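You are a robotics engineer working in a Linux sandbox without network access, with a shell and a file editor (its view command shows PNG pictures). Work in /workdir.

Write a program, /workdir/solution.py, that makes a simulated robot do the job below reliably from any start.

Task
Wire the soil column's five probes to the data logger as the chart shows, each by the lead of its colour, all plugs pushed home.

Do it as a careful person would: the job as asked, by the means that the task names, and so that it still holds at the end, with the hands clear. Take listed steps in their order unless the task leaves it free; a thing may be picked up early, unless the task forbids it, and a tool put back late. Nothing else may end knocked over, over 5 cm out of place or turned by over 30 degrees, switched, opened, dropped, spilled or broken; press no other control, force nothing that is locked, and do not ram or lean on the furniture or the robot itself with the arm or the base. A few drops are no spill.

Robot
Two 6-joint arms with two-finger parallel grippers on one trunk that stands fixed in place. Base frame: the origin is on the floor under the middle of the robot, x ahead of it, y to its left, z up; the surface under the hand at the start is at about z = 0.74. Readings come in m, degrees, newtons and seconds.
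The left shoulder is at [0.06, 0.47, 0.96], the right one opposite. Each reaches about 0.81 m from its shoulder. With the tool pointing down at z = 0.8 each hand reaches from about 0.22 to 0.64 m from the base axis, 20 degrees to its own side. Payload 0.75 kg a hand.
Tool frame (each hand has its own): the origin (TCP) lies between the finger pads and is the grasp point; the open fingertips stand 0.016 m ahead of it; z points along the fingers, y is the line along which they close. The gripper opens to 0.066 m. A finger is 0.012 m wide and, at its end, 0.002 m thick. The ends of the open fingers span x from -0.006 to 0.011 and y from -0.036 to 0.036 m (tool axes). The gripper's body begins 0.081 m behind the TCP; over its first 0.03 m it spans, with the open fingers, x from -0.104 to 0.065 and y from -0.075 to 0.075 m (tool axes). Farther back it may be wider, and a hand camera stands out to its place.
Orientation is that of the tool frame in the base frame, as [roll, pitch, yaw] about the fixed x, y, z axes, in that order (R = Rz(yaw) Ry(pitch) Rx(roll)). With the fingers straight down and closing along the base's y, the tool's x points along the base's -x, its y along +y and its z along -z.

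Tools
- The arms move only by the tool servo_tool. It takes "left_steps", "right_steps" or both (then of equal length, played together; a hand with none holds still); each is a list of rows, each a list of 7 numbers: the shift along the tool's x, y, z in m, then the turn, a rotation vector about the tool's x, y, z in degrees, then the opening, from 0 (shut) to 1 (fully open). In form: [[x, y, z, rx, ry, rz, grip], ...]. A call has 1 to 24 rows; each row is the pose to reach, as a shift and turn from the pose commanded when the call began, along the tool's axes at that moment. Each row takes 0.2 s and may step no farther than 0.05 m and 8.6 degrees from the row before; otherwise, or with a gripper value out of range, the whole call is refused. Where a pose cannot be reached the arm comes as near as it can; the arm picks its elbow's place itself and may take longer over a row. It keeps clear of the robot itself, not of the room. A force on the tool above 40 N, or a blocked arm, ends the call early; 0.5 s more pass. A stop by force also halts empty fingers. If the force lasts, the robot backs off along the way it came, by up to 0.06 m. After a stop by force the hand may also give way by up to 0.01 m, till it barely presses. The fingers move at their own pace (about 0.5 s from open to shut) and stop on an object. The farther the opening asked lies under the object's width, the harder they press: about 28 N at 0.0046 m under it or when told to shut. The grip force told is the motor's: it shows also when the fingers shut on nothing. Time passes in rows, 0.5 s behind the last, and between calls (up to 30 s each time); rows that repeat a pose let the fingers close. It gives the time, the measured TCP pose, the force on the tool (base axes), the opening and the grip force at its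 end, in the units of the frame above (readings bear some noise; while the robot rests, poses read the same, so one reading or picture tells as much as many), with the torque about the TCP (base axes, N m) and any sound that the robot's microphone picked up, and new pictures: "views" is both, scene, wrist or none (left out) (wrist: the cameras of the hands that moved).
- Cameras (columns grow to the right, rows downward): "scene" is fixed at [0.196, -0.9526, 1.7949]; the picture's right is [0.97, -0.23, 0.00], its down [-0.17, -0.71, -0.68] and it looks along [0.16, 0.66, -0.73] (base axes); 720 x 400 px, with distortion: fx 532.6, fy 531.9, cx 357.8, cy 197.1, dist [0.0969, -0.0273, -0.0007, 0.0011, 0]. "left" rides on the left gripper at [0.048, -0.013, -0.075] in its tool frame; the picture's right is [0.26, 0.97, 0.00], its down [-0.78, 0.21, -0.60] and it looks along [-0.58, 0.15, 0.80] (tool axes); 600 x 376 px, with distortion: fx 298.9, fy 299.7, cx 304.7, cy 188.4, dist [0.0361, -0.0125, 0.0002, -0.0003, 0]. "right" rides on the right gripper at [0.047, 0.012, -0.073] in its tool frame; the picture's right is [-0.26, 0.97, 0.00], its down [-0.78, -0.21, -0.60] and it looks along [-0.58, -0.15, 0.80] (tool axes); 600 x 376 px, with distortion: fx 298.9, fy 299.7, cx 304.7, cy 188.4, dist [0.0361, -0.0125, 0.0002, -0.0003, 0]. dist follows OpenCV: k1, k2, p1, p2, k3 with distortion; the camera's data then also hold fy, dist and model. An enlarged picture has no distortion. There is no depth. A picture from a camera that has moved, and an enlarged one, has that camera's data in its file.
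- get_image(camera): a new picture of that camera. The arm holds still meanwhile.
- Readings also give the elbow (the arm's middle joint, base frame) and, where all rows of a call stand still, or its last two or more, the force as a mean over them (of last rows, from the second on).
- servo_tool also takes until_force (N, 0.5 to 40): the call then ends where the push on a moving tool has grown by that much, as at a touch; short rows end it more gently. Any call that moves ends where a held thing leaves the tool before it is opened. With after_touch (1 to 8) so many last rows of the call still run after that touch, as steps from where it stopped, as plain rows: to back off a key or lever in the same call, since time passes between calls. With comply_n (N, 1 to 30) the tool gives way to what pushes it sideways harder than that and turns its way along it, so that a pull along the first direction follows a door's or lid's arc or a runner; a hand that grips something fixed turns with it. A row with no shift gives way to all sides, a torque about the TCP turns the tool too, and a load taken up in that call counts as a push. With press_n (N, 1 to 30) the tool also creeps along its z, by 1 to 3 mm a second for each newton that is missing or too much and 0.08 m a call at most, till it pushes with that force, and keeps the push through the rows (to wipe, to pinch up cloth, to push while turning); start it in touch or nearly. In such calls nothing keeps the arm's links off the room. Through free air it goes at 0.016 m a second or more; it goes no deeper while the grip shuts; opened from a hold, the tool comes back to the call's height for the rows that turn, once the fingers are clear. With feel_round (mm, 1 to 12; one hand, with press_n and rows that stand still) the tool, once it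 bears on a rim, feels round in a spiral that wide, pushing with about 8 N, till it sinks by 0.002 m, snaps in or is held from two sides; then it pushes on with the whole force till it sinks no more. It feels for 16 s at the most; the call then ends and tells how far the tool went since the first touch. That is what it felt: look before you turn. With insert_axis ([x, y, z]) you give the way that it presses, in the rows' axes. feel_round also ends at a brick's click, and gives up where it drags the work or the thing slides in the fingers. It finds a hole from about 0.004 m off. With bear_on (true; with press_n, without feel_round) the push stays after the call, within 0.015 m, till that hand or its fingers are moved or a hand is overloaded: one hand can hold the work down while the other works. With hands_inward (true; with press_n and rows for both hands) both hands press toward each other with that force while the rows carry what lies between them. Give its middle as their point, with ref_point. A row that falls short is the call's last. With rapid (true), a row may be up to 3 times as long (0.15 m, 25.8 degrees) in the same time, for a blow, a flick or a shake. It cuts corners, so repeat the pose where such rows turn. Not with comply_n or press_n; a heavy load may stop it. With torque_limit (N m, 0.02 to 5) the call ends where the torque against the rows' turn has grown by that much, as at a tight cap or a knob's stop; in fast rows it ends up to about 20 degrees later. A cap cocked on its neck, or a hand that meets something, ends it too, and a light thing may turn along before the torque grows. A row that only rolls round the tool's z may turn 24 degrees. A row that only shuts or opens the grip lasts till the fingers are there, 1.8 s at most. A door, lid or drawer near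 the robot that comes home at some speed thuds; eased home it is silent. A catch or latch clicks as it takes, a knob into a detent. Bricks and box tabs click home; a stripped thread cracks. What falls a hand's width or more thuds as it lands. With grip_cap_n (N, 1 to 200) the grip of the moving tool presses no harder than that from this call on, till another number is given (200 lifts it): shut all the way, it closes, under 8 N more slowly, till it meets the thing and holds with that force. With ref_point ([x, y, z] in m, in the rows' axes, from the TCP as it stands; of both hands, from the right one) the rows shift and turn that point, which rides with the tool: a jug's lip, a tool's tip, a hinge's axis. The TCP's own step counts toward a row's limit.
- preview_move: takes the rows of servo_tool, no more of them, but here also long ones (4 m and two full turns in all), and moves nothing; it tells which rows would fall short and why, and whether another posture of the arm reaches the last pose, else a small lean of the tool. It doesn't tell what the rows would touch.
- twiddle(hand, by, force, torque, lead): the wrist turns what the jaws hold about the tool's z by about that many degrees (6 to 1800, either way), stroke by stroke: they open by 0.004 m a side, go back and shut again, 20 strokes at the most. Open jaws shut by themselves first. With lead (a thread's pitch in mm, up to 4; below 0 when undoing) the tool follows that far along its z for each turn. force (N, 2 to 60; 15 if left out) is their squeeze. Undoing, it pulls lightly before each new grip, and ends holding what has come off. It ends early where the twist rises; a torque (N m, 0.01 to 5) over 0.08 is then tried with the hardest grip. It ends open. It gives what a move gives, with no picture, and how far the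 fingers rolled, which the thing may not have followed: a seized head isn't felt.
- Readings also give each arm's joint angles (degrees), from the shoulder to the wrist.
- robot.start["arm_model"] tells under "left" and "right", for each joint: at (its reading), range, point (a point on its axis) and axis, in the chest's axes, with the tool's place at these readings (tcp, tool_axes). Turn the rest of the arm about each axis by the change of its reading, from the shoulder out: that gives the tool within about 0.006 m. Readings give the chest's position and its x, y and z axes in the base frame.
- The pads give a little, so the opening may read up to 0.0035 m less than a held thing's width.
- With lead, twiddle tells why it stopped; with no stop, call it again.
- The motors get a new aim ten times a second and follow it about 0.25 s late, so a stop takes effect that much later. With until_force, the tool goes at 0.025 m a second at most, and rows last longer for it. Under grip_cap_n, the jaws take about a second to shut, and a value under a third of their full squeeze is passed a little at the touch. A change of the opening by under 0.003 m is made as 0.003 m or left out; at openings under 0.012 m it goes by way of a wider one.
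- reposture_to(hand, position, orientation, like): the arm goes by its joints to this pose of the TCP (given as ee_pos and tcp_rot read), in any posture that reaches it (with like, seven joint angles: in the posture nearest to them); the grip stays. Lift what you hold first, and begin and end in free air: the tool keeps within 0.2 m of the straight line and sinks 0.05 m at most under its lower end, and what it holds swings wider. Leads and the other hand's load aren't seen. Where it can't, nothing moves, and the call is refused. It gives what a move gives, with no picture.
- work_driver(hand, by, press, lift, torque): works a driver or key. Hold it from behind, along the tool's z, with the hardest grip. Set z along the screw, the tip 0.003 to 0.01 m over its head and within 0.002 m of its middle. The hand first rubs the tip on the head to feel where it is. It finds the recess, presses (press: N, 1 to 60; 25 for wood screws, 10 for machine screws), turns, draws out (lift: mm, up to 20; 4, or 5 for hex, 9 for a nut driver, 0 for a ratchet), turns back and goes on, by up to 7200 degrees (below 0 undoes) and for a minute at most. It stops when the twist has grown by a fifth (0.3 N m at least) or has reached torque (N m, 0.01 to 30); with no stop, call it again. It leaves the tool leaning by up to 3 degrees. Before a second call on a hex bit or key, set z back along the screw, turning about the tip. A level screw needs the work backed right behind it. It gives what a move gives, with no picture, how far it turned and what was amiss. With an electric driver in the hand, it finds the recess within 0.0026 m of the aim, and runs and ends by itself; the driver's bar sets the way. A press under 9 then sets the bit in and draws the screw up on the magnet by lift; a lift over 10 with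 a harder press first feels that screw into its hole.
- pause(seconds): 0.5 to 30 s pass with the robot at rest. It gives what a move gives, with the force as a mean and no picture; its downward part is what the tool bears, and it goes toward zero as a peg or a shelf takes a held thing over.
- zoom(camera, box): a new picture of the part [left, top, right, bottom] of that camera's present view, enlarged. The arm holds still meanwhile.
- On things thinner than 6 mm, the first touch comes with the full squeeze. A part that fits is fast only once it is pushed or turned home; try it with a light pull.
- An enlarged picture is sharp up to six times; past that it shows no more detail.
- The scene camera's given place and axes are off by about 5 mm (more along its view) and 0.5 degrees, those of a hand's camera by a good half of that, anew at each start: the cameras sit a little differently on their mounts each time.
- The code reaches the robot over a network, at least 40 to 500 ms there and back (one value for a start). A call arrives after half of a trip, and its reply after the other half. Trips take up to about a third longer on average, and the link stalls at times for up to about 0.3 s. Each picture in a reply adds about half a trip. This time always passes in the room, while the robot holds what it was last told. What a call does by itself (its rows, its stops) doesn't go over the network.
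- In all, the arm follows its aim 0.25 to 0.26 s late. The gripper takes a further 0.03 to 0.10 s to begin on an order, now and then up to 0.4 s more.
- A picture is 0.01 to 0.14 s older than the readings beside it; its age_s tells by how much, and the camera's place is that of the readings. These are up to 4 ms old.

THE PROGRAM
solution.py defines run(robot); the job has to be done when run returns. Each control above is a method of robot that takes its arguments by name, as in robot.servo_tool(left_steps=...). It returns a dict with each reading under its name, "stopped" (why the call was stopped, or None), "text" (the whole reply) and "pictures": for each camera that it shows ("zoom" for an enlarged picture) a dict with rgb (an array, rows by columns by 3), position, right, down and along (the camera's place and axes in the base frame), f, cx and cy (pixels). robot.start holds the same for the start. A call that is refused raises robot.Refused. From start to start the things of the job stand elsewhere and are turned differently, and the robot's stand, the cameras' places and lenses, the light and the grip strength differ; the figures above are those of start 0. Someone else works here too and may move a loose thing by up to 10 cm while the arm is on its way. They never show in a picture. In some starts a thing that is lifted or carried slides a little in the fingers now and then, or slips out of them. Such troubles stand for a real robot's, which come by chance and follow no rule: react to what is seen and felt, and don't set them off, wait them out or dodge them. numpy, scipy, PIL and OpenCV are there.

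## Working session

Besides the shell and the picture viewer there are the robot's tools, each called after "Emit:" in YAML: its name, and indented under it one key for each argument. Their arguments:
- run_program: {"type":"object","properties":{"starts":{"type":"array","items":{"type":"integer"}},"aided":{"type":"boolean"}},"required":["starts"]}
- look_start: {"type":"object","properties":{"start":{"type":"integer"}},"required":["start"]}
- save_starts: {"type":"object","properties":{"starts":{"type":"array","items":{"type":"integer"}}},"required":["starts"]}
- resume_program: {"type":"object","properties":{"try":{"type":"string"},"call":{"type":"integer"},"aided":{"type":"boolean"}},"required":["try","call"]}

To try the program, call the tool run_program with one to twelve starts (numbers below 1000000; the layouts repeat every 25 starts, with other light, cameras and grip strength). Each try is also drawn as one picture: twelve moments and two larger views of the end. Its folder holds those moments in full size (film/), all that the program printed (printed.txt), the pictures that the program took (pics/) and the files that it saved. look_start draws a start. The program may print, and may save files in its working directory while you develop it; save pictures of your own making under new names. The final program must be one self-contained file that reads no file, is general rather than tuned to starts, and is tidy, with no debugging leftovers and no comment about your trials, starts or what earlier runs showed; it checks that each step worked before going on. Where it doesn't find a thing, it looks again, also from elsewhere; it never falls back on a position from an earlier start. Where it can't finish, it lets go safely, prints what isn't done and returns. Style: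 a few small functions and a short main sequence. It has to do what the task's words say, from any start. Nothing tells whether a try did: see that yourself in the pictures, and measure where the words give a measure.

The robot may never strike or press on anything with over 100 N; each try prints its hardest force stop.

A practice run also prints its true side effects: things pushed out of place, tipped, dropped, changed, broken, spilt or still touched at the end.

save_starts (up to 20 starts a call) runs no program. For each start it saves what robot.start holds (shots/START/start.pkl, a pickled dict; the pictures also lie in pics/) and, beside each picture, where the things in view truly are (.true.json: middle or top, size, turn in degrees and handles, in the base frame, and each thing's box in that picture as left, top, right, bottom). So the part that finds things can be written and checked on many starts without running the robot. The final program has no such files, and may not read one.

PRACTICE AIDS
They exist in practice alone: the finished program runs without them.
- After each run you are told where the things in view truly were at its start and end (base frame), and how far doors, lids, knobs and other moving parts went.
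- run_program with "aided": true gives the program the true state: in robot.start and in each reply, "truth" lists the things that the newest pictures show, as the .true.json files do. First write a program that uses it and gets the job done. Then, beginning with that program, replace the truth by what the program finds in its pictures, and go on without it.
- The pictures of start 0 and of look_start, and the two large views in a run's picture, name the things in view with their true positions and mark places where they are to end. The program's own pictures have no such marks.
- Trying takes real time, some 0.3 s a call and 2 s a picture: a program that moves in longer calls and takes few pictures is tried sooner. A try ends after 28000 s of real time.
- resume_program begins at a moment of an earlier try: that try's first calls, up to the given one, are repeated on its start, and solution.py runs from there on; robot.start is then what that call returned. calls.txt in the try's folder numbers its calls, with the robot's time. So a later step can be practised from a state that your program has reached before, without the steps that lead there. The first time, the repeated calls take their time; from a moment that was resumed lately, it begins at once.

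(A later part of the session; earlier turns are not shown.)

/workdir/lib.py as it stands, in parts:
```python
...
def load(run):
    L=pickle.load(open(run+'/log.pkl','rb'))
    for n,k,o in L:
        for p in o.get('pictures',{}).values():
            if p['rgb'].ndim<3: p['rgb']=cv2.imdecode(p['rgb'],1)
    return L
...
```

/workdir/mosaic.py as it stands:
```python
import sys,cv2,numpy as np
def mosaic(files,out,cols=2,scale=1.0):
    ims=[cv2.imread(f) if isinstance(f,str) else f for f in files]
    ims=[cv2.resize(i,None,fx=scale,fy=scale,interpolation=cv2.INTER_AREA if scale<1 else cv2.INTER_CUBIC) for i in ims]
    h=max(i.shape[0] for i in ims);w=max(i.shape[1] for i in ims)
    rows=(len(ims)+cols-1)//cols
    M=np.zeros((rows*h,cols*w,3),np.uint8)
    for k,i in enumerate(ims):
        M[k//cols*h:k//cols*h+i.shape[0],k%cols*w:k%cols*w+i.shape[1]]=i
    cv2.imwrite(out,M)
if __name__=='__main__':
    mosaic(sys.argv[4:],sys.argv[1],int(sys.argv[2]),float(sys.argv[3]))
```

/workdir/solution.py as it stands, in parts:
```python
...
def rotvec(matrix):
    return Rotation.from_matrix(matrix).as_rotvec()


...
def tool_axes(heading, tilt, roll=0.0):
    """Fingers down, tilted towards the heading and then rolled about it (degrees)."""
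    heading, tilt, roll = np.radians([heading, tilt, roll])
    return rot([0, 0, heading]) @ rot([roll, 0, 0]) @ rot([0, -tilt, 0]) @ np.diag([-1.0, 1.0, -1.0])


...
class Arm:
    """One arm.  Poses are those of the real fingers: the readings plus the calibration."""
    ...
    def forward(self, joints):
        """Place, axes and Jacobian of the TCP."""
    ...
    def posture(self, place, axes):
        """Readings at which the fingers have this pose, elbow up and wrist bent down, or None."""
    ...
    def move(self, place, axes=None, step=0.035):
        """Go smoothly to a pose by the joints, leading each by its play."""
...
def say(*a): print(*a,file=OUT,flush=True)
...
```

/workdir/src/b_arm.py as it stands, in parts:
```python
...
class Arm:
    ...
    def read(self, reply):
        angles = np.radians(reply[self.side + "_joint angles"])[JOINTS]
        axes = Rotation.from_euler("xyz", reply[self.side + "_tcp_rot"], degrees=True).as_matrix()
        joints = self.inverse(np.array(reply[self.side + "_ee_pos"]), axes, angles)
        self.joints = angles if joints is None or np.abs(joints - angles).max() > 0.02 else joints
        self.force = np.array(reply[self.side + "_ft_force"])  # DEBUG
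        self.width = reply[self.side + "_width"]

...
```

Emit:
run_program:
  starts: [3,11,2,4,7,15,20,24]
  aided: true

```text
start 3: the program ran to its end; ended at 1137 s after 904 calls; force stops 0; side effects: none; picture: runs/020_start3/film.png
truly, at the start (base frame, m): red lead middle [0.529, 0.14, 0.743]; red plug middle [0.572, 0.5, 0.747], turned -6.0 degrees; red plug middle [0.487, -0.219, 0.747], turned -178.0 degrees; yellow lead middle [0.48, 0.042, 0.744]; yellow plug middle [0.535, 0.401, 0.747], turned 172.0 degrees; yellow plug middle [0.432, -0.319, 0.747], turned -8.0 degrees; green lead middle [0.372, 0.107, 0.743]; green plug middle [0.416, 0.469, 0.747], turned -6.0 degrees; green plug middle [0.263, -0.23, 0.747], turned 138.0 degrees; blue lead middle [0.502, 0.054, 0.744]; blue plug middle [0.457, 0.411, 0.747], turned -177.0 degrees; blue plug middle [0.56, -0.3, 0.747], turned 4.0 degrees; white lead middle [0.319, 0.024, 0.743]; white plug middle [0.286, 0.388, 0.747], turned 5.0 degrees; white plug middle [0.348, -0.34, 0.747], turned 179.0 degrees
truly, at the end (base frame, m): red lead middle [0.462, 0.11, 0.759]; red plug middle [0.577, 0.37, 0.795], turned 89.0 degrees; red plug middle [0.577, -0.145, 0.795], turned -89.0 degrees; yellow lead middle [0.464, 0.041, 0.76]; yellow plug middle [0.577, 0.3, 0.795], turned 90.0 degrees; yellow plug middle [0.577, -0.1, 0.795], turned -90.0 degrees; green lead middle [0.467, 0.001, 0.756]; green plug middle [0.577, 0.23, 0.795], turned -89.0 degrees; green plug middle [0.577, -0.235, 0.795], turned -90.0 degrees; blue lead middle [0.521, -0.018, 0.759]; blue plug middle [0.576, 0.16, 0.795], turned -91.0 degrees; blue plug middle [0.576, -0.28, 0.795], turned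 -90.0 degrees; white lead middle [0.4, -0.034, 0.759]; white plug middle [0.577, 0.09, 0.795], turned -90.0 degrees; white plug middle [0.577, -0.19, 0.795], turned -89.0 degrees
the yellow plug sits badly in the fingers
All ten plugs are home.

start 11: the program ran to its end; ended at 1045 s after 970 calls; force stops 1, the hardest at 40 N; side effects: none; picture: runs/020_start11/film.png
truly, at the start (base frame, m): red lead middle [0.416, -0.098, 0.744]; red plug middle [0.488, 0.245, 0.747], turned -39.0 degrees; red plug middle [0.433, -0.46, 0.747], turned -177.0 degrees; yellow lead middle [0.513, -0.084, 0.743]; yellow plug middle [0.55, 0.278, 0.747], turned -4.0 degrees; yellow plug middle [0.488, -0.445, 0.747], turned 4.0 degrees; green lead middle [0.314, -0.036, 0.743]; green plug middle [0.299, 0.329, 0.747], turned -178.0 degrees; green plug middle [0.331, -0.401, 0.747], turned 177.0 degrees; blue lead middle [0.479, 0.026, 0.743]; blue plug middle [0.439, 0.38, 0.747], turned -173.0 degrees; blue plug middle [0.552, -0.321, 0.747], turned 15.0 degrees; white lead middle [0.416, 0.006, 0.743]; white plug middle [0.37, 0.367, 0.747], turned -174.0 degrees; white plug middle [0.456, -0.357, 0.747], turned -175.0 degrees
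truly, at the end (base frame, m): red lead middle [0.453, 0.092, 0.76]; red plug middle [0.577, 0.37, 0.795], turned -87.0 degrees; red plug middle [0.577, -0.145, 0.795], turned -89.0 degrees; yellow lead middle [0.47, 0.042, 0.759]; yellow plug middle [0.577, 0.3, 0.795], turned 89.0 degrees; yellow plug middle [0.577, -0.101, 0.795], turned -89.0 degrees; green lead middle [0.428, -0.006, 0.76]; green plug middle [0.577, 0.23, 0.795], turned 90.0 degrees; green plug middle [0.577, -0.235, 0.795], turned -86.0 degrees; blue lead middle [0.473, -0.009, 0.758]; blue plug middle [0.576, 0.16, 0.795], turned -91.0 degrees; blue plug middle [0.577, -0.28, 0.795], turned -90.0 degrees; white lead middle [0.433, -0.004, 0.758]; white plug middle [0.576, 0.09, 0.795], turned -90.0 degrees; white plug middle [0.577, -0.19, 0.795], turned -87.0 degrees
the green plug sits badly in the fingers
the white plug sits badly in the fingers
All ten plugs are home.

start 2: the program ran to its end; ended at 914 s after 829 calls; force stops 0; side effects: none; picture: runs/020_start2/film.png
truly, at the start (base frame, m): red lead middle [0.356, -0.043, 0.743]; red plug middle [0.339, 0.322, 0.747], turned 18.0 degrees; red plug middle [0.372, -0.407, 0.747], turned 4.0 degrees; yellow lead middle [0.51, 0.018, 0.744]; yellow plug middle [0.509, 0.377, 0.747], turned -5.0 degrees; yellow plug middle [0.511, -0.343, 0.747], turned 178.0 degrees; green lead middle [0.298, 0.002, 0.743]; green plug middle [0.28, 0.367, 0.747], turned -177.0 degrees; green plug middle [0.317, -0.362, 0.747], turned 173.0 degrees; blue lead middle [0.486, 0.093, 0.744]; blue plug middle [0.544, 0.448, 0.747], turned -5.0 degrees; blue plug middle [0.327, -0.224, 0.747], turned 136.0 degrees;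 white lead middle [0.442, 0.002, 0.743]; white plug middle [0.429, 0.367, 0.747], turned 2.0 degrees; white plug middle [0.454, -0.363, 0.747], turned -179.0 degrees
truly, at the end (base frame, m): red lead middle [0.443, 0.111, 0.759]; red plug middle [0.577, 0.37, 0.795], turned 58.0 degrees; red plug middle [0.577, -0.145, 0.795], turned -90.0 degrees; yellow lead middle [0.486, 0.028, 0.762]; yellow plug middle [0.577, 0.3, 0.795], turned -88.0 degrees; yellow plug middle [0.577, -0.1, 0.795], turned -89.0 degrees; green lead middle [0.438, -0.017, 0.758]; green plug middle [0.576, 0.23, 0.795], turned 81.0 degrees; green plug middle [0.576, -0.235, 0.795], turned -92.0 degrees; blue lead middle [0.508, -0.02, 0.76]; blue plug middle [0.577, 0.16, 0.795], turned -92.0 degrees; blue plug middle [0.576, -0.28, 0.795], turned -88.0 degrees; white lead middle [0.436, -0.08, 0.758]; white plug middle [0.577, 0.09, 0.795], turned -91.0 degrees; white plug middle [0.576, -0.19, 0.795], turned -89.0 degrees
the blue plug was not found
the yellow plug sits badly in the fingers
All ten plugs are home.

start 4: the program ran to its end; ended at 2170 s after 1415 calls; force stops 2, the hardest at 40 N; side effects: none; picture: runs/020_start4/film.png
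truly, at the start (base frame, m): red lead middle [0.491, 0.022, 0.743]; red plug middle [0.5, 0.379, 0.747], turned 1.0 degrees; red plug middle [0.487, -0.336, 0.747], turned -5.0 degrees; yellow lead middle [0.47, 0.082, 0.744]; yellow plug middle [0.508, 0.442, 0.747], turned 2.0 degrees; yellow plug middle [0.436, -0.28, 0.747], turned 175.0 degrees; green lead middle [0.259, 0.01, 0.743]; green plug middle [0.288, 0.373, 0.747], turned 175.0 degrees; green plug middle [0.231, -0.354, 0.747], turned 170.0 degrees; blue lead middle [0.408, 0.145, 0.743]; blue plug middle [0.423, 0.51, 0.747], turned 161.0 degrees; blue plug middle [0.392, -0.22, 0.747], turned 177.0 degrees; white lead middle [0.356, 0.124, 0.743]; white plug middle [0.378, 0.489, 0.747], turned 1.0 degrees; white plug middle [0.333, -0.24, 0.747], turned 176.0 degrees
truly, at the end (base frame, m): red lead middle [0.398, 0.161, 0.756]; red plug middle [0.527, 0.42, 0.795], turned 89.0 degrees; red plug middle [0.527, -0.095, 0.795], turned -91.0 degrees; yellow lead middle [0.436, 0.113, 0.761]; yellow plug middle [0.527, 0.35, 0.795], turned -90.0 degrees; yellow plug middle [0.527, -0.05, 0.795], turned 92.0 degrees; green lead middle [0.328, 0.024, 0.754]; green plug middle [0.527, 0.28, 0.795], turned 89.0 degrees; green plug middle [0.239, -0.324, 0.747], turned 174.0 degrees; blue lead middle [0.388, 0.02, 0.759]; blue plug middle [0.527, 0.21, 0.795], turned 83.0 degrees; blue plug middle [0.527, -0.23, 0.795], turned -172.0 degrees; white lead middle [0.395, 0.061, 0.757]; white plug middle [0.527, 0.14, 0.795], turned -91.0 degrees; white plug middle [0.527, -0.14, 0.795], turned 89.0 degrees
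the green plug has to be gripped anew
the green plug has to be gripped anew
the green plug has to be gripped anew
the green plug has to be gripped anew
the green plug has to be gripped anew
the green plug has to be gripped anew
the green plug has to be gripped anew
the green plug has to be gripped anew
the green plug has to be gripped anew
the green plug has to be gripped anew
the green plug has to be gripped anew
the green plug has to be gripped anew
the green plug has to be gripped anew
the green plug has to be gripped anew
the green plug has to be gripped anew
the green plug has to be gripped anew
the green plug has to be gripped anew
the green plug has to be gripped anew
Not plugged into the logger: green

start 7: the program ran to its end; ended at 2062 s after 1533 calls; force stops 0; side effects: none; picture: runs/020_start7/film.png
truly, at the start (base frame, m): red lead middle [0.376, -0.093, 0.743]; red plug middle [0.359, 0.271, 0.747], turned 13.0 degrees; red plug middle [0.393, -0.458, 0.747], turned 4.0 degrees; yellow lead middle [0.449, 0.108, 0.743]; yellow plug middle [0.46, 0.47, 0.747], turned 2.0 degrees; yellow plug middle [0.444, -0.256, 0.747], turned 4.0 degrees; green lead middle [0.25, 0.011, 0.743]; green plug middle [0.274, 0.375, 0.747], turned 176.0 degrees; green plug middle [0.227, -0.353, 0.747], turned 171.0 degrees; blue lead middle [0.464, 0.105, 0.744]; blue plug middle [0.529, 0.463, 0.747], turned 170.0 degrees; blue plug middle [0.399, -0.253, 0.747], turned -10.0 degrees; white lead middle [0.346, 0.002, 0.743]; white plug middle [0.315, 0.366, 0.747], turned 10.0 degrees; white plug middle [0.376, -0.362, 0.747], turned -176.0 degrees
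truly, at the end (base frame, m): red lead middle [0.438, 0.063, 0.758]; red plug middle [0.526, -0.146, 0.795], turned -89.0 degrees; yellow lead middle [0.38, 0.078, 0.759]; yellow plug middle [0.527, -0.1, 0.795], turned -89.0 degrees; green lead middle [0.301, -0.006, 0.752]; green plug middle [0.527, 0.23, 0.795], turned 79.0 degrees; green plug middle [0.226, -0.345, 0.747], turned -174.0 degrees; blue lead middle [0.415, -0.018, 0.76]; blue plug middle [0.527, 0.16, 0.795], turned -88.0 degrees; blue plug middle [0.527, -0.28, 0.795], turned -90.0 degrees; white lead middle [0.359, -0.043, 0.755]; white plug middle [0.527, 0.09, 0.795], turned -90.0 degrees; white plug middle [0.527, -0.19, 0.795], turned -96.0 degrees
the blue plug has to be gripped anew
the green plug has to be gripped anew
the red plug has moved
the green plug has to be gripped anew
the green plug has to be gripped anew
the green plug has to be gripped anew
the green plug has to be gripped anew
the green plug has to be gripped anew
the green plug has to be gripped anew
the green plug has to be gripped anew
the green plug has to be gripped anew
the green plug has to be gripped anew
the green plug has to be gripped anew
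the green plug has to be gripped anew
the green plug has to be gripped anew
the green plug has to be gripped anew
the green plug has to be gripped anew
the green plug has to be gripped anew
the green plug has to be gripped anew
the green plug has to be gripped anew
Not plugged into the logger: green

start 15: the program ran to its end; ended at 2098 s after 1564 calls; force stops 2, the hardest at 40 N; side effects: none; picture: runs/020_start15/film.png
truly, at the start (base frame, m): red lead middle [0.371, -0.046, 0.743]; red plug middle [0.388, 0.319, 0.747], turned 6.0 degrees; red plug middle [0.354, -0.41, 0.747], turned -2.0 degrees; yellow lead middle [0.506, 0.063, 0.743]; yellow plug middle [0.519, 0.428, 0.747], turned -1.0 degrees; yellow plug middle [0.493, -0.302, 0.747], turned 166.0 degrees; green lead middle [0.233, 0.106, 0.743]; green plug middle [0.237, 0.471, 0.747], turned 179.0 degrees; green plug middle [0.23, -0.259, 0.747], turned 174.0 degrees; blue lead middle [0.444, 0.178, 0.743]; blue plug middle [0.49, 0.54, 0.747], turned 156.0 degrees; blue plug middle [0.398, -0.184, 0.747], turned 172.0 degrees; white lead middle [0.305, 0.084, 0.743]; white plug middle [0.283, 0.448, 0.747], turned 8.0 degrees; white plug middle [0.325, -0.281, 0.747], turned -178.0 degrees
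truly, at the end (base frame, m): red lead middle [0.398, 0.148, 0.76]; red plug middle [0.527, 0.42, 0.795], turned -88.0 degrees; red plug middle [0.527, -0.095, 0.795], turned -89.0 degrees; yellow lead middle [0.389, 0.106, 0.76]; yellow plug middle [0.526, 0.35, 0.795], turned 90.0 degrees; yellow plug middle [0.527, -0.05, 0.795], turned -92.0 degrees; green lead middle [0.326, 0.078, 0.752]; green plug middle [0.236, 0.426, 0.747], turned 6.0 degrees; green plug middle [0.527, -0.185, 0.795], turned 95.0 degrees; blue lead middle [0.406, 0.042, 0.761]; blue plug middle [0.527, 0.21, 0.795], turned -90.0 degrees; blue plug middle [0.527, -0.23, 0.795], turned -92.0 degrees; white lead middle [0.349, 0.011, 0.759]; white plug middle [0.527, 0.14, 0.795], turned -87.0 degrees; white plug middle [0.527, -0.14, 0.795], turned -91.0 degrees
the green plug has to be gripped anew
the blue plug would not go home
the green plug has to be gripped anew
the green plug has to be gripped anew
the green plug has to be gripped anew
the green plug has to be gripped anew
the green plug has to be gripped anew
the green plug sits badly in the fingers
the green plug has to be gripped anew
the green plug has to be gripped anew
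the green plug has to be gripped anew
the green plug has to be gripped anew
the green plug has to be gripped anew
the green plug has to be gripped anew
the green plug has to be gripped anew
the green plug has to be gripped anew
the green plug has to be gripped anew
the green plug has to be gripped anew
the green plug has to be gripped anew
the green plug has to be gripped anew
Not plugged into the probes: green

start 20: the program ran to its end; ended at 2011 s after 1729 calls; force stops 0; side effects: none; picture: runs/020_start20/film.png
truly, at the start (base frame, m): red lead middle [0.455, -0.036, 0.744]; red plug middle [0.442, 0.326, 0.747], turned -4.0 degrees; red plug middle [0.454, -0.397, 0.747], turned 167.0 degrees; yellow lead middle [0.512, 0.102, 0.743]; yellow plug middle [0.501, 0.465, 0.747], turned 4.0 degrees; yellow plug middle [0.517, -0.261, 0.747], turned 179.0 degrees; green lead middle [0.293, 0.158, 0.743]; green plug middle [0.374, 0.507, 0.747], turned 169.0 degrees; green plug middle [0.242, -0.183, 0.747], turned -162.0 degrees; blue lead middle [0.424, 0.016, 0.743]; blue plug middle [0.439, 0.381, 0.747], turned -6.0 degrees; blue plug middle [0.41, -0.349, 0.747], turned 177.0 degrees; white lead middle [0.285, 0.008, 0.743]; white plug middle [0.238, 0.37, 0.747], turned 10.0 degrees; white plug middle [0.329, -0.354, 0.747], turned -174.0 degrees
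truly, at the end (base frame, m): red lead middle [0.408, 0.159, 0.756]; red plug middle [0.526, 0.42, 0.795], turned 90.0 degrees; red plug middle [0.526, -0.095, 0.795], turned -90.0 degrees; yellow lead middle [0.412, 0.205, 0.76]; yellow plug middle [0.526, 0.35, 0.795], turned 87.0 degrees; yellow plug middle [0.526, -0.05, 0.795], turned -90.0 degrees; green lead middle [0.385, 0.036, 0.758]; green plug middle [0.526, 0.28, 0.795], turned 89.0 degrees; green plug middle [0.527, -0.185, 0.795], turned -89.0 degrees; blue lead middle [0.374, 0.006, 0.759]; blue plug middle [0.527, 0.21, 0.795], turned -86.0 degrees; blue plug middle [0.527, -0.23, 0.795], turned -88.0 degrees; white lead middle [0.29, 0.046, 0.752]; white plug middle [0.237, 0.377, 0.747], turned 5.0 degrees; white plug middle [0.527, -0.14, 0.795], turned -92.0 degrees
the white plug has to be gripped anew
the red plug sits badly in the fingers
the white plug has to be gripped anew
the white plug has to be gripped anew
the white plug has to be gripped anew
the white plug has to be gripped anew
the white plug has to be gripped anew
the green plug sits badly in the fingers
the blue plug was not found
the blue plug sits badly in the fingers
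the white plug has to be gripped anew
the white plug has to be gripped anew
the white plug has to be gripped anew
the white plug has to be gripped anew
the white plug has to be gripped anew
the white plug has to be gripped anew
the white plug has to be gripped anew
the white plug has to be gripped anew
the white plug has to be gripped anew
the white plug has to be gripped anew
the white plug has to be gripped anew
the white plug has to be gripped anew
Not plugged into the probes: white

start 24: the program ran to its end; ended at 2303 s after 1551 calls; force stops 0; side effects: none; picture: runs/020_start24/film.png
truly, at the start (base frame, m): red lead middle [0.456, 0.065, 0.747]; red plug middle [0.491, 0.418, 0.747], turned 5.0 degrees; red plug middle [0.439, -0.293, 0.747], turned 176.0 degrees; yellow lead middle [0.473, 0.107, 0.744]; yellow plug middle [0.462, 0.467, 0.747], turned -2.0 degrees; yellow plug middle [0.478, -0.255, 0.747], turned 178.0 degrees; green lead middle [0.243, 0.012, 0.743]; green plug middle [0.255, 0.376, 0.747], turned 178.0 degrees; green plug middle [0.234, -0.353, 0.747], turned 172.0 degrees; blue lead middle [0.427, 0.22, 0.743]; blue plug middle [0.422, 0.584, 0.747], turned 5.0 degrees; blue plug middle [0.431, -0.145, 0.747], turned -180.0 degrees; white lead middle [0.324, 0.165, 0.743]; white plug middle [0.324, 0.53, 0.747], turned 5.0 degrees; white plug middle [0.322, -0.2, 0.747], turned 179.0 degrees
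truly, at the end (base frame, m): red lead middle [0.431, 0.186, 0.756]; red plug middle [0.527, 0.47, 0.795], turned 89.0 degrees; red plug middle [0.527, -0.046, 0.795], turned -89.0 degrees; yellow lead middle [0.437, 0.13, 0.758]; yellow plug middle [0.526, 0.4, 0.795], turned 91.0 degrees; yellow plug middle [0.527, -0.001, 0.795], turned -91.0 degrees; green lead middle [0.337, 0.069, 0.752]; green plug middle [0.527, 0.33, 0.795], turned -81.0 degrees; green plug middle [0.239, -0.279, 0.747], turned 170.0 degrees; blue lead middle [0.389, 0.074, 0.763]; blue plug middle [0.527, 0.26, 0.795], turned -90.0 degrees; blue plug middle [0.527, -0.18, 0.795], turned -88.0 degrees; white lead middle [0.352, 0.077, 0.76]; white plug middle [0.527, 0.19, 0.795], turned -89.0 degrees; white plug middle [0.527, -0.09, 0.795], turned -90.0 degrees
the yellow plug sits badly in the fingers
the green plug has to be gripped anew
the green plug has to be gripped anew
the green plug has to be gripped anew
the green plug has to be gripped anew
the green plug has to be gripped anew
the green plug has to be gripped anew
the green plug has to be gripped anew
the green plug has to be gripped anew
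the green plug has to be gripped anew
the green plug has to be gripped anew
the green plug has to be gripped anew
the green plug has to be gripped anew
the green plug has to be gripped anew
the green plug has to be gripped anew
the green plug has to be gripped anew
the green plug has to be gripped anew
the green plug has to be gripped anew
the green plug has to be gripped anew
Not plugged into the logger: green
```

```bash
cd /workdir; grep -v " to \[" runs/020_start4/out.txt | grep -A7 "== right green" | head -50; grep -v " to \[" runs/020_start20/out.txt | grep -A6 "== left white" | head -24
```

```text
== right green 590 [ 0.2379 -0.3297  0.7453] -95 0.95
  close 596 [([0.239, -0.329, 0.747], -95, -0.0, 0.84)]
  plan (0, 0, 15, 0, 0.028)
  hover 603 [ 0.2389 -0.3296  0.7473] 0.0 -94.9 0.88
  grip 0.0 [ 0.0012 -0.0012  0.026 ] [-0.5 -2.  10.7]
TROUBLE 609 the green plug has to be gripped anew
== right yellow 617 [ 0.4427 -0.2819  0.7465] -97 1.0
  close 622 [([0.442, -0.283, 0.747], -97, -0.01, 0.86)]
--
== right green 796 [ 0.2376 -0.3296  0.745 ] -95 1.0
  close 802 [([0.239, -0.322, 0.746], -97, -0.01, 0.88)]
  plan (0, 0, 15, 0, 0.024)
  hover 809 [ 0.2391 -0.3218  0.7479] 0.0 -96.8 0.89
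  grip 0.0 [-0.0015 -0.0029  0.0261] [-1.1 -3.1 14.5]
TROUBLE 815 the green plug has to be gripped anew
== right green 823 [ 0.2399 -0.3224  0.745 ] -97 1.0
  close 825 [([0.241, -0.322, 0.746], -97, -0.01, 0.86)]
  plan (0, 0, 15, 0, 0.021)
  hover 833 [ 0.2411 -0.3216  0.7477] 0.0 -96.4 0.89
  grip 0.0 [ 0.0008 -0.0026  0.0257] [-1.6 -3.4  9.9]
TROUBLE 839 the green plug has to be gripped anew
== right green 848 [ 0.24   -0.3222  0.7449] -97 1.0
  close 852 [([0.241, -0.322, 0.746], -97, -0.0, 0.84)]
  plan (0, 0, 15, 0, 0.028)
  hover 862 [ 0.2411 -0.3217  0.7476] 0.0 -96.4 0.89
  grip 0.0 [ 0.0007 -0.0007  0.026 ] [-1.5 -1.9 10.5]
TROUBLE 868 the green plug has to be gripped anew
== right green 877 [ 0.2406 -0.3221  0.7449] -97 1.0
  close 880 [([0.241, -0.322, 0.746], -96, -0.0, 0.86)]
  plan (0, 0, 15, 0, 0.024)
  hover 889 [ 0.2414 -0.3215  0.7478] 0.0 -96.1 0.89
  grip 0.0 [ 0.0012 -0.0015  0.0255] [-0.8 -0.6 12.6]
TROUBLE 895 the green plug has to be gripped anew
== right green 902 [ 0.2403 -0.3225  0.745 ] -97 1.0
  close 907 [([0.241, -0.322, 0.747], -96, -0.0, 0.86)]
  plan (0, 0, 15, 0, 0.021)
  hover 915 [ 0.2414 -0.322   0.7476] 0.01 -96.1 0.89
  grip 0.0 [ 0.0001 -0.0027  0.0258] [-0.4  1.  11.2]
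TROUBLE 921 the green plug has to be gripped anew
   seat 930 [-0.5 -0.5 -1.  -0.7 -0.7] 1.0
   socket [0. 0. 0.] 0.0
--
== right green 989 [ 0.2403 -0.3226  0.7452] -96 1.0
  close 992 [([0.241, -0.322, 0.747], -96, -0.0, 0.88)]
  plan (0, 0, 15, 0, 0.028)
  hover 998 [ 0.2413 -0.3221  0.7477] 0.0 -96.2 0.89
  grip 0.0 [ 0.0007 -0.0022  0.0257] [-1.8 -2.9 11.6]
TROUBLE 1004 the green plug has to be gripped anew
== right green 1013 [ 0.2404 -0.3224  0.745 ] -96 1.0
  close 1017 [([0.241, -0.322, 0.747], -96, -0.0, 0.86)]
== left white 136 [0.2307 0.3691 0.7458] 97 0.86
  close 139 [([0.232, 0.37, 0.747], 97, -0.01, 0.89)]
  plan (0, 0, 15, 0, 0.028)
  hover 146 [0.2313 0.3698 0.7467] -0.01 97.1 0.91
  grip 0.0 [0.0031 0.0022 0.0249] [-3.6  5.4  5.9]
TROUBLE 152 the white plug has to be gripped anew
== left blue 162 [0.4317 0.3805 0.7453] 84 0.91
--
== left white 578 [0.2313 0.3695 0.7456] 97 0.89
  close 583 [([0.229, 0.37, 0.744], 97, 0.0, 0.89)]
  plan (0, 0, 15, 0, 0.024)
  hover 592 [0.2312 0.3704 0.7461] 0.0 96.7 0.91
  grip 0.0 [0.0017 0.0016 0.0267] [-1.9  1.4  2.2]
TROUBLE 598 the white plug has to be gripped anew
== left red 605 [0.4375 0.3291 0.7456] 60 0.91
--
== left white 666 [0.2312 0.3692 0.7457] 97 0.88
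  close 671 [([0.232, 0.37, 0.747], 97, -0.0, 0.89)]
  plan (0, 0, 15, 0, 0.021)
  hover 677 [0.2316 0.37   0.747 ] -0.0 96.7 0.91
  grip 0.0 [0.0025 0.0001 0.0254] [ 2.2 -1.4  2. ]
TROUBLE 683 the white plug has to be gripped anew
== left white 690 [0.2312 0.3694 0.7455] 97 0.86
  close 693 [([0.229, 0.37, 0.745], 97, 0.0, 0.89)]
```

```bash
cd /workdir && grep -A22 "== right green 590" runs/020_start4/out.txt | cut -c1-330; grep -A18 "== left white 136" runs/020_start20/out.txt | cut -c1-330; python - <<'EOF'
from lib import *
L=load('runs/020_start4')
for c in (605,606,607,608):
    print(L[c][0],np.round(L[c][1].get('right_steps',[0]),4)[-1],L[c][2]['right_joint angles'],L[c][2]['right_ee_pos'],L[c][2]['text'][:300].split('t: ')[0])
print(L[0][2]['arm_model']['right'])
EOF
```

```text
== right green 590 [ 0.2379 -0.3297  0.7453] -95 0.95
   590 r to [ 0.5098 -0.1205  0.88  ] err [ 0.  -0.7  0.9]  F [ 0.7  0.  -4.4] w 0.0659 t 805.4  []
   591 r to [ 0.2517 -0.2645  0.8699] err [2.4 1.6 6. ] [ 0.5 -1.4  0. ] F [ 4.2  3.8 -2.5] w 0.0659 t 809.9  []
  close 596 [([0.239, -0.329, 0.747], -95, -0.0, 0.84)]
  plan (0, 0, 15, 0, 0.028)
   597 r to [ 0.2393 -0.3249  0.8677] err [1.  1.9 3.8] [ 0.6 -1.1  0. ] F [ 3.7  4.3 -2.3] w 0.0281 t 817.8  []
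   598 r to [ 0.2393 -0.3249  0.7927] err [2.4 1.7 4.5] [ 0.8 -0.9  0.1] F [0.8 1.3 3.9] w 0.0281 t 819.9  []
  hover 603 [ 0.2389 -0.3296  0.7473] 0.0 -94.9 0.88
   604 r to [ 0.2393 -0.325   0.7785] err [1.4 0.8 1.7] [ 0.1 -0.2  0.3] F [-2.5 -3.1  2.7] w 0.0281 t 826.8  []
   605 r to [ 0.2393 -0.325   0.7675] err [0.9 1.2 4.2] [-0.1  0.1  0.3] F [-0.2 -0.6  2.9] w 0.0281 t 827.9  []
   606 r to [ 0.2393 -0.325   0.7615] err [ 0.8  1.1 10. ] [-0.1  0.1  0.3] F [ 0.  -0.4  3.2] w 0.0281 t 829.0  []
   607 r to [ 0.2393 -0.325   0.759 ] err [ 0.8  1.1 12.5] [-0.1  0.1  0.3] F [-0.6 -0.6  2.8] w 0.0281 t 830.0  []
  grip 0.0 [ 0.0012 -0.0012  0.026 ] [-0.5 -2.  10.7]
   609 r to [ 0.2405 -0.3101  0.8435] err [ 1.2 -0.2 -0.2] [ 0.1 -0.4  0.3] F [ 0.2 -0.4 -5.1] w 0.0 t 833.5  []
TROUBLE 609 the green plug has to be gripped anew
   611 r to [ 0.2428 -0.2947  0.9017] err [ 0.3  1.9 -0.3]  F [ 0.1 -0.3 -5.2] w 0.0281 t 837.0  []
   612 r to [ 0.33 -0.27  0.98] err [-1.7  1.3  1.8] [ 0.2  0.5 -0.2] F [-5.9 -3.1 -1.8] w 0.0659 t 841.9  []
== right yellow 617 [ 0.4427 -0.2819  0.7465] -97 1.0
   617 r to [ 0.4586 -0.2178  0.8714] err [ 0.   1.  -0.2] [0.3 0.2 0.1] F [-5.8 -4.   0.2] w 0.0659 t 851.4  []
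  close 622 [([0.442, -0.283, 0.747], -97, -0.01, 0.86)]
  plan (0, 0, 15, 0, 0.028)
   623 r to [ 0.4421 -0.2785  0.8678] err [-1.4 -0.7 -4.1] [-0.1  0.6  0.4] F [ 6.8  4.3 -0.8] w 0.0281 t 859.7  []
   624 r to [ 0.4421 -0.2785  0.7928] err [1.3 0.6 4.5] [ 0.  -0.   0.2] F [1.3 0.4 1.9] w 0.0281 t 861.6  []
== left white 136 [0.2307 0.3691 0.7458] 97 0.86
   136 l to [0.245  0.2994 0.8731] err [-0.2  2.3  0.4] [ 0.6 -0.2 -0.1] F [ 4.8 -5.3 -1.7] w 0.0659 t 170.7  []
  close 139 [([0.232, 0.37, 0.747], 97, -0.01, 0.89)]
  plan (0, 0, 15, 0, 0.028)
   140 l to [0.2321 0.3656 0.8677] err [ 1.  -0.4  0.9] [ 0.1 -0.4  0.3] F [ 4.9 -4.3 -1.5] w 0.0279 t 174.8  []
   141 l to [0.2321 0.3656 0.7927] err [-1.1  2.3  1.1] [ 0.3 -0.1 -0.5] F [ 1.1 -1.1  4. ] w 0.0279 t 176.6  []
  hover 146 [0.2313 0.3698 0.7467] -0.01 97.1 0.91
   147 l to [0.2318 0.3654 0.7779] err [1.  2.2 0.1] [-0.  -0.2 -0.2] F [-2.   2.6  3.8] w 0.0279 t 181.8  []
   148 l to [0.2318 0.3654 0.7669] err [1.3 2.  5. ] [-0.  -0.2  0. ] F [-1.8  2.6  2.8] w 0.0279 t 182.6  []
   149 l to [0.2318 0.3654 0.7609] err [ 1.4  1.9 10.8] [-0.  -0.2  0. ] F [-0.9  3.5  4. ] w 0.0279 t 183.4  []
   150 l to [0.2318 0.3654 0.7584] err [ 1.5  1.8 13.3] [-0.  -0.2  0. ] F [-1.8  2.   3.4] w 0.0279 t 184.1  []
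  grip 0.0 [0.0031 0.0022 0.0249] [-3.6  5.4  5.9]
   152 l to [0.2337 0.3505 0.843 ] err [-1.3  0.4  1.1] [0.3 0.4 0.2] F [ 0.   0.4 -5.7] w 0.0 t 186.9  []
TROUBLE 152 the white plug has to be gripped anew
   154 l to [0.2347 0.335  0.9028] err [-0.9  0.5 -1.2]  F [ 0.2  0.2 -5.1] w 0.0279 t 189.4  []
   155 l to [0.33 0.27 0.98] err [-1.9  0.1 -0.8] [ 0.1  0.6 -0.1] F [-7.   3.7 -2.8] w 0.0659 t 194.0  []
== left blue 162 [0.4317 0.3805 0.7453] 84 0.91
   162 l to [0.4291 0.3095 0.8721] err [-0.8 -0.6 -1.1] [ 0.   0.5 -0.3] F [ 0.  -0.8  3.2] w 0.0659 t 203.9  []
  close 167 [([0.431, 0.38, 0.746], 84, 0.0, 0.86)]
servo_tool [-0.0016 -0.0045  0.0147  0.5437 -0.6901  0.0145  0.4242] [47.1, 15.5, 0.0, 138.5, -14.9, 40.8, 156.1] [0.2361, -0.3302, 0.7723] 
servo_tool [ 0.0012 -0.0002  0.0102  0.0944  0.107   0.504   0.4242] [47.1, 15.5, 0.0, 138.5, -14.9, 40.8, 156.1] [0.236, -0.3303, 0.7721] 
servo_tool [ 0.0024 -0.0006  0.0121  0.0302  0.104   0.3092  0.4242] [47.1, 15.5, 0.0, 138.5, -15.0, 40.8, 156.1] [0.236, -0.3303, 0.7721] 
servo_tool [0. 0. 0. 0. 0. 0. 0.] [47.1, 15.4, 0.0, 138.4, -15.1, 41.0, 156.0] [0.2364, -0.3304, 0.7733] 
{'at': [52.94, 22.05, 0.0, 62.41, -0.08, 96.14, 52.82], 'range': [[-175.0, 175.0], [-104.0, 70.0], [0.0, 0.0], [2.0, 178.0], [-175.0, 175.0], [-105.0, 126.0], [-175.0, 175.0]], 'point': [[0.06, -0.47, -0.0481], [0.06, -0.47, 0.0], [0.06, -0.47, 0.0], [0.1611, -0.3361, 0.2557], [0.2811, -0.1772, 0.275], [0.3411, -0.0978, 0.2847], [0.3406, -0.0988, 0.1799]], 'axis': [[0.0, 0.0, 1.0], [-0.798, 0.6027, 0.0], [0.0, 0.0, 0.0], [-0.798, 0.6027, 0.0], [0.5999, 0.7942, 0.0965], [-0.7979, 0.6028, -0.0015], [-0.0052, -0.0093, -0.9999]], 'slides': [False, False, False, False, False, False, False], 'tcp': [0.3401, -0.0997, 0.0849], 'tool_axes': [[-1.0, -0.001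, 0.0044], [-0.0011, 1.0, -0.0093], [-0.0044, -0.0093, -0.9999]]}
```

```bash
cd /workdir && python - <<'EOF'
from lib import *
L=load('runs/020_start4')
for c in (604,607):
    print(L[c][2]['text']); print({k:v for k,v in L[c][2].items() if k not in('text','truth','pictures') and not k.startswith('left')})
EOF
python - <<'EOF'
import re,glob
# descents that fell short
import numpy as np
for run in sorted(glob.glob('/workdir/runs/020_*')+glob.glob('/workdir/runs/019_*')):
    lines=open(run+'/out.txt').read().split('\n');seen=set()
    for i,l in enumerate(lines):
        if l.startswith('  grip'):
            p=lines[i-1];a=[np.array(x.split(),float) for x in re.findall(r'\[([^\]]*)\]',p)[:2]]
            key=(round(a[0][0],2),round(a[0][1],1))
            if a[0][0]<0.3 and key not in seen: seen.add(key);print(run[-11:],p.split()[:2],a[0],a[1],l.split()[1])
EOF
```

```text
t: 826.8
left_ee_pos: [0.266, 0.4817, 1.0336]
left_tcp_rot: [175.6, 2.4, -179.2]
left_ft_force: [-0.3, -0.2, 0.0]
left_torque: [-0.01, -0.03, -0.05]
left_width: 0.0278
left_grip_force: 0.1
left_joint angles: [1.1, -30.6, 0.0, 123.6, -4.5, 84.8, 2.2]
left_elbow: [-0.0409, 0.472, 1.2489]
right_ee_pos: [0.2366, -0.3305, 0.7808]
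right_tcp_rot: [-179.9, 16.7, 83.5]
right_ft_force: [-2.5, -3.1, 2.7]
right_torque: [-0.14, 0.16, -0.08]
right_width: 0.0281
right_grip_force: 0.0
right_joint angles: [47.0, 13.7, 0.0, 138.5, -14.5, 42.4, 155.5]
right_elbow: [0.1481, -0.376, 1.237]
right joints allow a turn about the tool's z of: [20.0, -330.0]
chest position: [-0.0002, -0.0, 0.96]
chest axes: [[1.0, 0.0, 0.0], [0.0, 1.0, 0.0], [0.0, 0.0, 1.0]]
stops so far: 1, the hardest at 40 N
{'stopped': None, 't': 826.8, 'right_ee_pos': [0.2366, -0.3305, 0.7808], 'right_tcp_rot': [-179.9, 16.7, 83.5], 'right_ft_force': [-2.5, -3.1, 2.7], 'right_torque': [-0.14, 0.16, -0.08], 'right_width': 0.0281, 'right_grip_force': 0.0, 'right_joint angles': [47.0, 13.7, 0.0, 138.5, -14.5, 42.4, 155.5], 'right_elbow': [0.1481, -0.376, 1.237], "right joints allow a turn about the tool's z of": [20.0, -330.0], 'chest position': [-0.0002, -0.0, 0.96], 'chest axes': [[1.0, 0.0, 0.0], [0.0, 1.0, 0.0], [0.0, 0.0, 1.0]], 'stops so far': '1, the hardest at 40 N'}
t: 830.0
left_ee_pos: [0.2659, 0.4817, 1.0336]
left_tcp_rot: [175.6, 2.4, -179.2]
left_ft_force: [0.4, 0.2, -0.1]
left_torque: [0.03, 0.01, 0.02]
left_width: 0.0278
left_grip_force: 0.0
left_joint angles: [1.1, -30.6, 0.0, 123.6, -4.5, 84.8, 2.2]
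left_elbow: [-0.0419, 0.472, 1.2489]
right_ee_pos: [0.236, -0.3303, 0.7721]
right_tcp_rot: [-179.7, 16.9, 83.6]
right_ft_force: [-0.6, -0.6, 2.8]
right_torque: [-0.11, 0.06, -0.05]
right_width: 0.0281
right_grip_force: 0.2
right_joint angles: [47.1, 15.5, 0.0, 138.5, -15.0, 40.8, 156.1]
right_elbow: [0.154, -0.369, 1.2328]
right hand out of reach, approached as far as the arm can: row 1 (row 1: the arm would meet the robot's body; short by 0.013 m and 0.0 degrees)
right joints allow a turn about the tool's z of: [0.0, -130.0]
chest position: [-0.0002, -0.0, 0.96]
chest axes: [[1.0, 0.0, 0.0], [0.0, 1.0, 0.0], [0.0, 0.0, 1.0]]
stops so far: 1, the hardest at 40 N
{'stopped': None, 't': 830.0, 'right_ee_pos': [0.236, -0.3303, 0.7721], 'right_tcp_rot': [-179.7, 16.9, 83.6], 'right_ft_force': [-0.6, -0.6, 2.8], 'right_torque': [-0.11, 0.06, -0.05], 'right_width': 0.0281, 'right_grip_force': 0.2, 'right_joint angles': [47.1, 15.5, 0.0, 138.5, -15.0, 40.8, 156.1], 'right_elbow': [0.154, -0.369, 1.2328], 'right hand out of reach, approached as far as the arm can': "row 1 (row 1: the arm would meet the robot's body; short by 0.013 m and 0.0 degrees)", "right joints allow a turn about the tool's z of": [0.0, -130.0], 'chest position': [-0.0002, -0.0, 0.96], 'chest axes': [[1.0, 0.0, 0.0], [0.0, 1.0, 0.0], [0.0, 0.0, 1.0]], 'stops so far': '1, the hardest at 40 N'}
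/019_start0 ['267', 'l'] [0.2648 0.3398 0.7532] [ 1.2 -0.5  2.3] 0.0126
/019_start0 ['835', 'r'] [ 0.2983 -0.3537  0.7557] [0.4 0.4 2.6] 0.0168
/019_start0 ['901', 'r'] [ 0.2545 -0.3738  0.7554] [-0.  -1.4 13. ] 0.0105
019_start21 ['227', 'l'] [0.2984 0.4967 0.7544] [0.5 0.1 3.7] 0.0254
019_start21 ['295', 'l'] [0.2623 0.4087 0.7539] [ 2.7 -1.   3.9] 0.0242
/019_start3 ['421', 'l'] [0.2797 0.387  0.7546] [ 2.3 -0.3  2.7] 0.0196
020_start15 ['161', 'l'] [0.2422 0.465  0.7581] [ 0.1  1.9 50.6] 0.0
020_start15 ['475', 'l'] [0.2884 0.4421 0.7584] [ 0.3 -0.  -1.4] 0.0125
020_start15 ['743', 'r'] [ 0.2315 -0.2602  0.7577] [ 0.6 -0.3  8.4] 0.012
020_start15 ['1175', 'l'] [0.2412 0.4223 0.7583] [ 0.5 -0.6 10.9] 0.0
/020_start2 ['121', 'l'] [0.2852 0.3627 0.7596] [ 0.4 -0.2  0.6] 0.0126
020_start20 ['150', 'l'] [0.2318 0.3654 0.7584] [ 1.5  1.8 13.3] 0.0
020_start20 ['919', 'r'] [ 0.2499 -0.1846  0.7594] [0.5 1.  8.9] 0.012
020_start24 ['202', 'l'] [0.2591 0.374  0.7591] [ 1.1 -1.3 -0.4] 0.0126
020_start24 ['656', 'r'] [ 0.2337 -0.2794  0.7583] [-1.2 -0.9 12. ] 0.0
020_start24 ['1447', 'r'] [ 0.2353 -0.2735  0.7583] [ 1.8  0.4 11.9] 0.0
/020_start3 ['145', 'l'] [0.2809 0.3845 0.759 ] [ 0.8 -1.  -1. ] 0.0128
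/020_start3 ['533', 'r'] [ 0.2501 -0.2281  0.7572] [-0.5  0.7 -0.9] 0.0126
/020_start4 ['349', 'l'] [0.2827 0.3612 0.7589] [-0.1  0.7 -0.3] 0.0126
/020_start4 ['607', 'r'] [ 0.2393 -0.325   0.759 ] [ 0.8  1.1 12.5] 0.0
/020_start4 ['1216', 'r'] [ 0.2465 -0.3184  0.7591] [-0.   0.2 12.5] 0.0
/020_start7 ['159', 'l'] [0.2704 0.37   0.76  ] [ 1.  -0.7  0.6] 0.0126
/020_start7 ['602', 'r'] [ 0.2246 -0.3493  0.7583] [-0.5  0.2 11.7] 0.0
```

View /workdir/runs/020_start4/film.png

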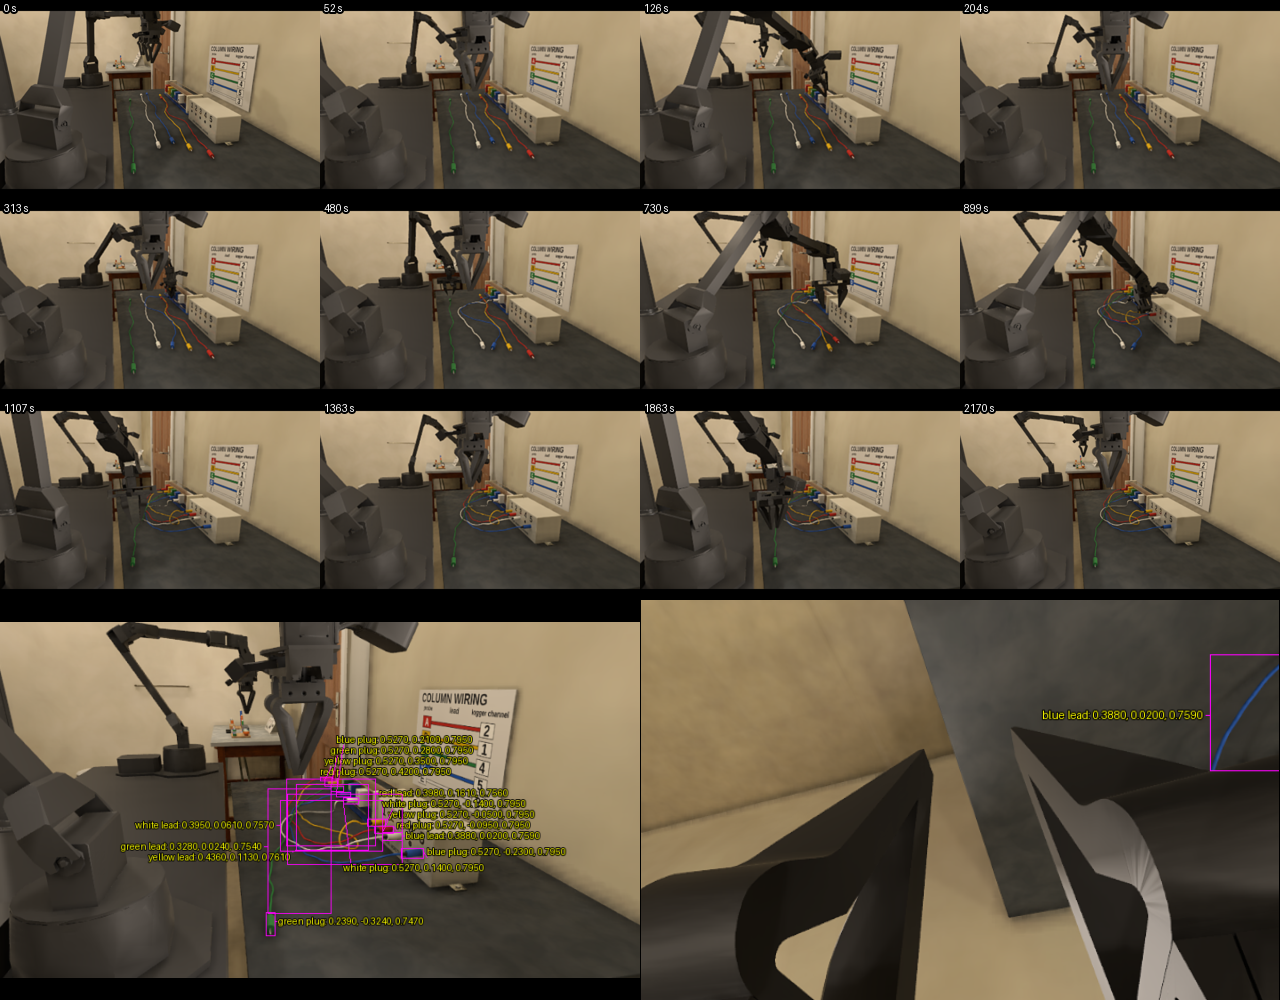

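```bash
cd /workdir && cp solution.py solution_dev.bak && cat src/*.py > solution.py && cat >> solution.py <<'EOF'

def preview(arm, poses):
    origin, frame, _ = arm.forward(arm.joints + arm.play)
    rows=[np.r_[(p - origin) @ frame, np.degrees(rotvec(frame.T @ a)), 0.42].tolist() for p,a in poses]
    return arm.robot.preview_move(**{arm.side+'_steps':rows})
def run(robot):
    arm=Arm(robot,'right')
    arm.opening=0.028
    arm.move([0.33,-0.33,0.9],tool_axes(-90,15))
    o=preview(arm,[(np.array([0.24,-0.33,z]),tool_axes(-90,15)) for z in (0.87,0.8,0.758)]);print({k:v for k,v in o.items() if k!='pictures'})
    o=preview(arm,[(np.array([0.3,-0.33,z]),tool_axes(-90,15)) for z in (0.87,0.8,0.758)]);print({k:v for k,v in o.items() if k!='pictures'})
    for y in (-0.1,-0.2,-0.27,-0.33,-0.4,-0.47,-0.55):
        for x in (0.18,0.2,0.22,0.24,0.26):
            for roll in (0,-10,-20,-30,10):
                a=tool_axes(-90,15,roll)
                p=np.array([x,y,0.758])
                try:
                    o=preview(arm,[(p-a[:,2]*h,a) for h in (0.11,0.05,0)])
                    say(y,x,roll,arm.posture(p,a) is not None,repr(o['text'][:600]))
                except Exception as e: say(y,x,roll,e)
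EOF
```

```text
(no output)
```

Emit:
run_program:
  starts: [4]
  aided: true

```text
start 4: the program ran to its end; ended at 65 s after 178 calls; force stops 0; side effects: none; picture: runs/021_start4/film.png
truly, at the start (base frame, m): red lead middle [0.491, 0.022, 0.743]; red plug middle [0.5, 0.379, 0.747], turned 1.0 degrees; red plug middle [0.487, -0.336, 0.747], turned -5.0 degrees; yellow lead middle [0.47, 0.082, 0.744]; yellow plug middle [0.508, 0.442, 0.747], turned 2.0 degrees; yellow plug middle [0.436, -0.28, 0.747], turned 175.0 degrees; green lead middle [0.259, 0.01, 0.743]; green plug middle [0.288, 0.373, 0.747], turned 175.0 degrees; green plug middle [0.231, -0.354, 0.747], turned 170.0 degrees; blue lead middle [0.408, 0.145, 0.743]; blue plug middle [0.423, 0.51, 0.747], turned 161.0 degrees; blue plug middle [0.392, -0.22, 0.747], turned 177.0 degrees; white lead middle [0.356, 0.124, 0.743]; white plug middle [0.378, 0.489, 0.747], turned 1.0 degrees; white plug middle [0.333, -0.24, 0.747], turned 176.0 degrees
truly, at the end (base frame, m): red lead middle [0.491, 0.022, 0.743]; red plug middle [0.5, 0.379, 0.747], turned 1.0 degrees; red plug middle [0.487, -0.336, 0.747], turned -5.0 degrees; yellow lead middle [0.47, 0.082, 0.744]; yellow plug middle [0.508, 0.442, 0.747], turned 2.0 degrees; yellow plug middle [0.436, -0.28, 0.747], turned 175.0 degrees; green lead middle [0.259, 0.01, 0.743]; green plug middle [0.288, 0.373, 0.747], turned 175.0 degrees; green plug middle [0.231, -0.354, 0.747], turned 170.0 degrees; blue lead middle [0.408, 0.145, 0.743]; blue plug middle [0.423, 0.51, 0.747], turned 161.0 degrees; blue plug middle [0.392, -0.22, 0.747], turned 177.0 degrees; white lead middle [0.356, 0.124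, 0.743]; white plug middle [0.378, 0.489, 0.747], turned 1.0 degrees; white plug middle [0.333, -0.24, 0.747], turned 176.0 degrees
], 'size': [0.014, 0.014, 0.054], 'yaw': 176.0, 'tilt': 90, 'foot_top_z': [0.739, 0.755]}]}
{'stopped': None, 'text': 'every row is in reach', 'every row is in reach': '', 'truth': [{'name': 'red lead', 'centre': [0.491, 0.022, 0.743], 'corners': [[0.5, 0.354, 0.747], [0.489, -0.311, 0.747], [0.489, -0.311, 0.747], [0.5, 0.354, 0.747]], 'top_z': 0.748}, {'name': 'red plug', 'centre': [0.5, 0.379, 0.747], 'size': [0.014, 0.014, 0.054], 'yaw': 1.0, 'tilt': 90, 'foot_top_z': [0.739, 0.755]}, {'name': 'red plug', 'centre': [0.487, -0.336, 0.747], 'size': [0.014, 0.014, 0.054], 'yaw': -5.0, 'tilt': 90, 'foot_top_z': [0.739, 0.755]}, {'name': 'yellow lead', 'centre': [0.47, 0.082, 0.744], 'corners': [[0.439, -0.256, 0.747], [0.439, -0.256, 0.747], [0.509, 0.417, 0.747], [0.509, 0.417, 0.747]], 'top_z': 0.748}, {'name': 'yellow plug', 'centre': [0.508, 0.442, 0.747], 'size': [0.014, 0.014, 0.054], 'yaw': 2.0, 'tilt': 90, 'foot_top_z': [0.739, 0.755]}, {'name': 'yellow plug', 'centre': [0.436, -0.28, 0.747], 'size': [0.014, 0.014, 0.054], 'yaw': 175.0, 'tilt': 90, 'foot_top_z': [0.739, 0.755]}, {'name': 'green lead', 'centre': [0.259, 0.01, 0.743], 'corners': [[0.233, -0.329, 0.747], [0.233, -0.329, 0.747], [0.286, 0.348, 0.747], [0.286, 0.348, 0.747]], 'top_z': 0.748}, {'name': 'green plug', 'centre': [0.288, 0.373, 0.747], 'size': [0.014, 0.014, 0.054], 'yaw': 175.0, 'tilt': 90, 'foot_top_z': [0.739, 0.755]}, {'name': 'green plug', 'centre': [0.231, -0.354, 0.747], 'size': [0.014, 0.014, 0.054], 'yaw': 170.0, 'tilt': 90, 'foot_top_z': [0.74, 0.754]}, {'name': 'blue lead', 'centre': [0.408, 0.145, 0.743], 'corners': [[0.393, -0.195, 0.747], [0.393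, -0.195, 0.747], [0.422, 0.485, 0.747], [0.422, 0.485, 0.747]], 'top_z': 0.748}, {'name': 'blue plug', 'centre': [0.423, 0.51, 0.747], 'size': [0.014, 0.014, 0.054], 'yaw': 161.0, 'tilt': 90, 'foot_top_z': [0.74, 0.754]}, {'name': 'blue plug', 'centre': [0.392, -0.22, 0.747], 'size': [0.014, 0.014, 0.054], 'yaw': 177.0, 'tilt': 90, 'foot_top_z': [0.739, 0.755]}, {'name': 'white lead', 'centre': [0.356, 0.124, 0.743], 'corners': [[0.335, -0.215, 0.747], [0.335, -0.215, 0.747], [0.376, 0.464, 0.747], [0.376, 0.464, 0.747]], 'top_z': 0.748}, {'name': 'white plug', 'centre': [0.378, 0.489, 0.747], 'size': [0.014, 0.014, 0.054], 'yaw': 1.0, 'tilt': 90, 'foot_top_z': [0.74, 0.754]}, {'name': 'white plug', 'centre': [0.333, -0.24, 0.747], 'size': [0.014, 0.014, 0.054], 'yaw': 176.0, 'tilt': 90, 'foot_top_z': [0.739, 0.755]}]}
```

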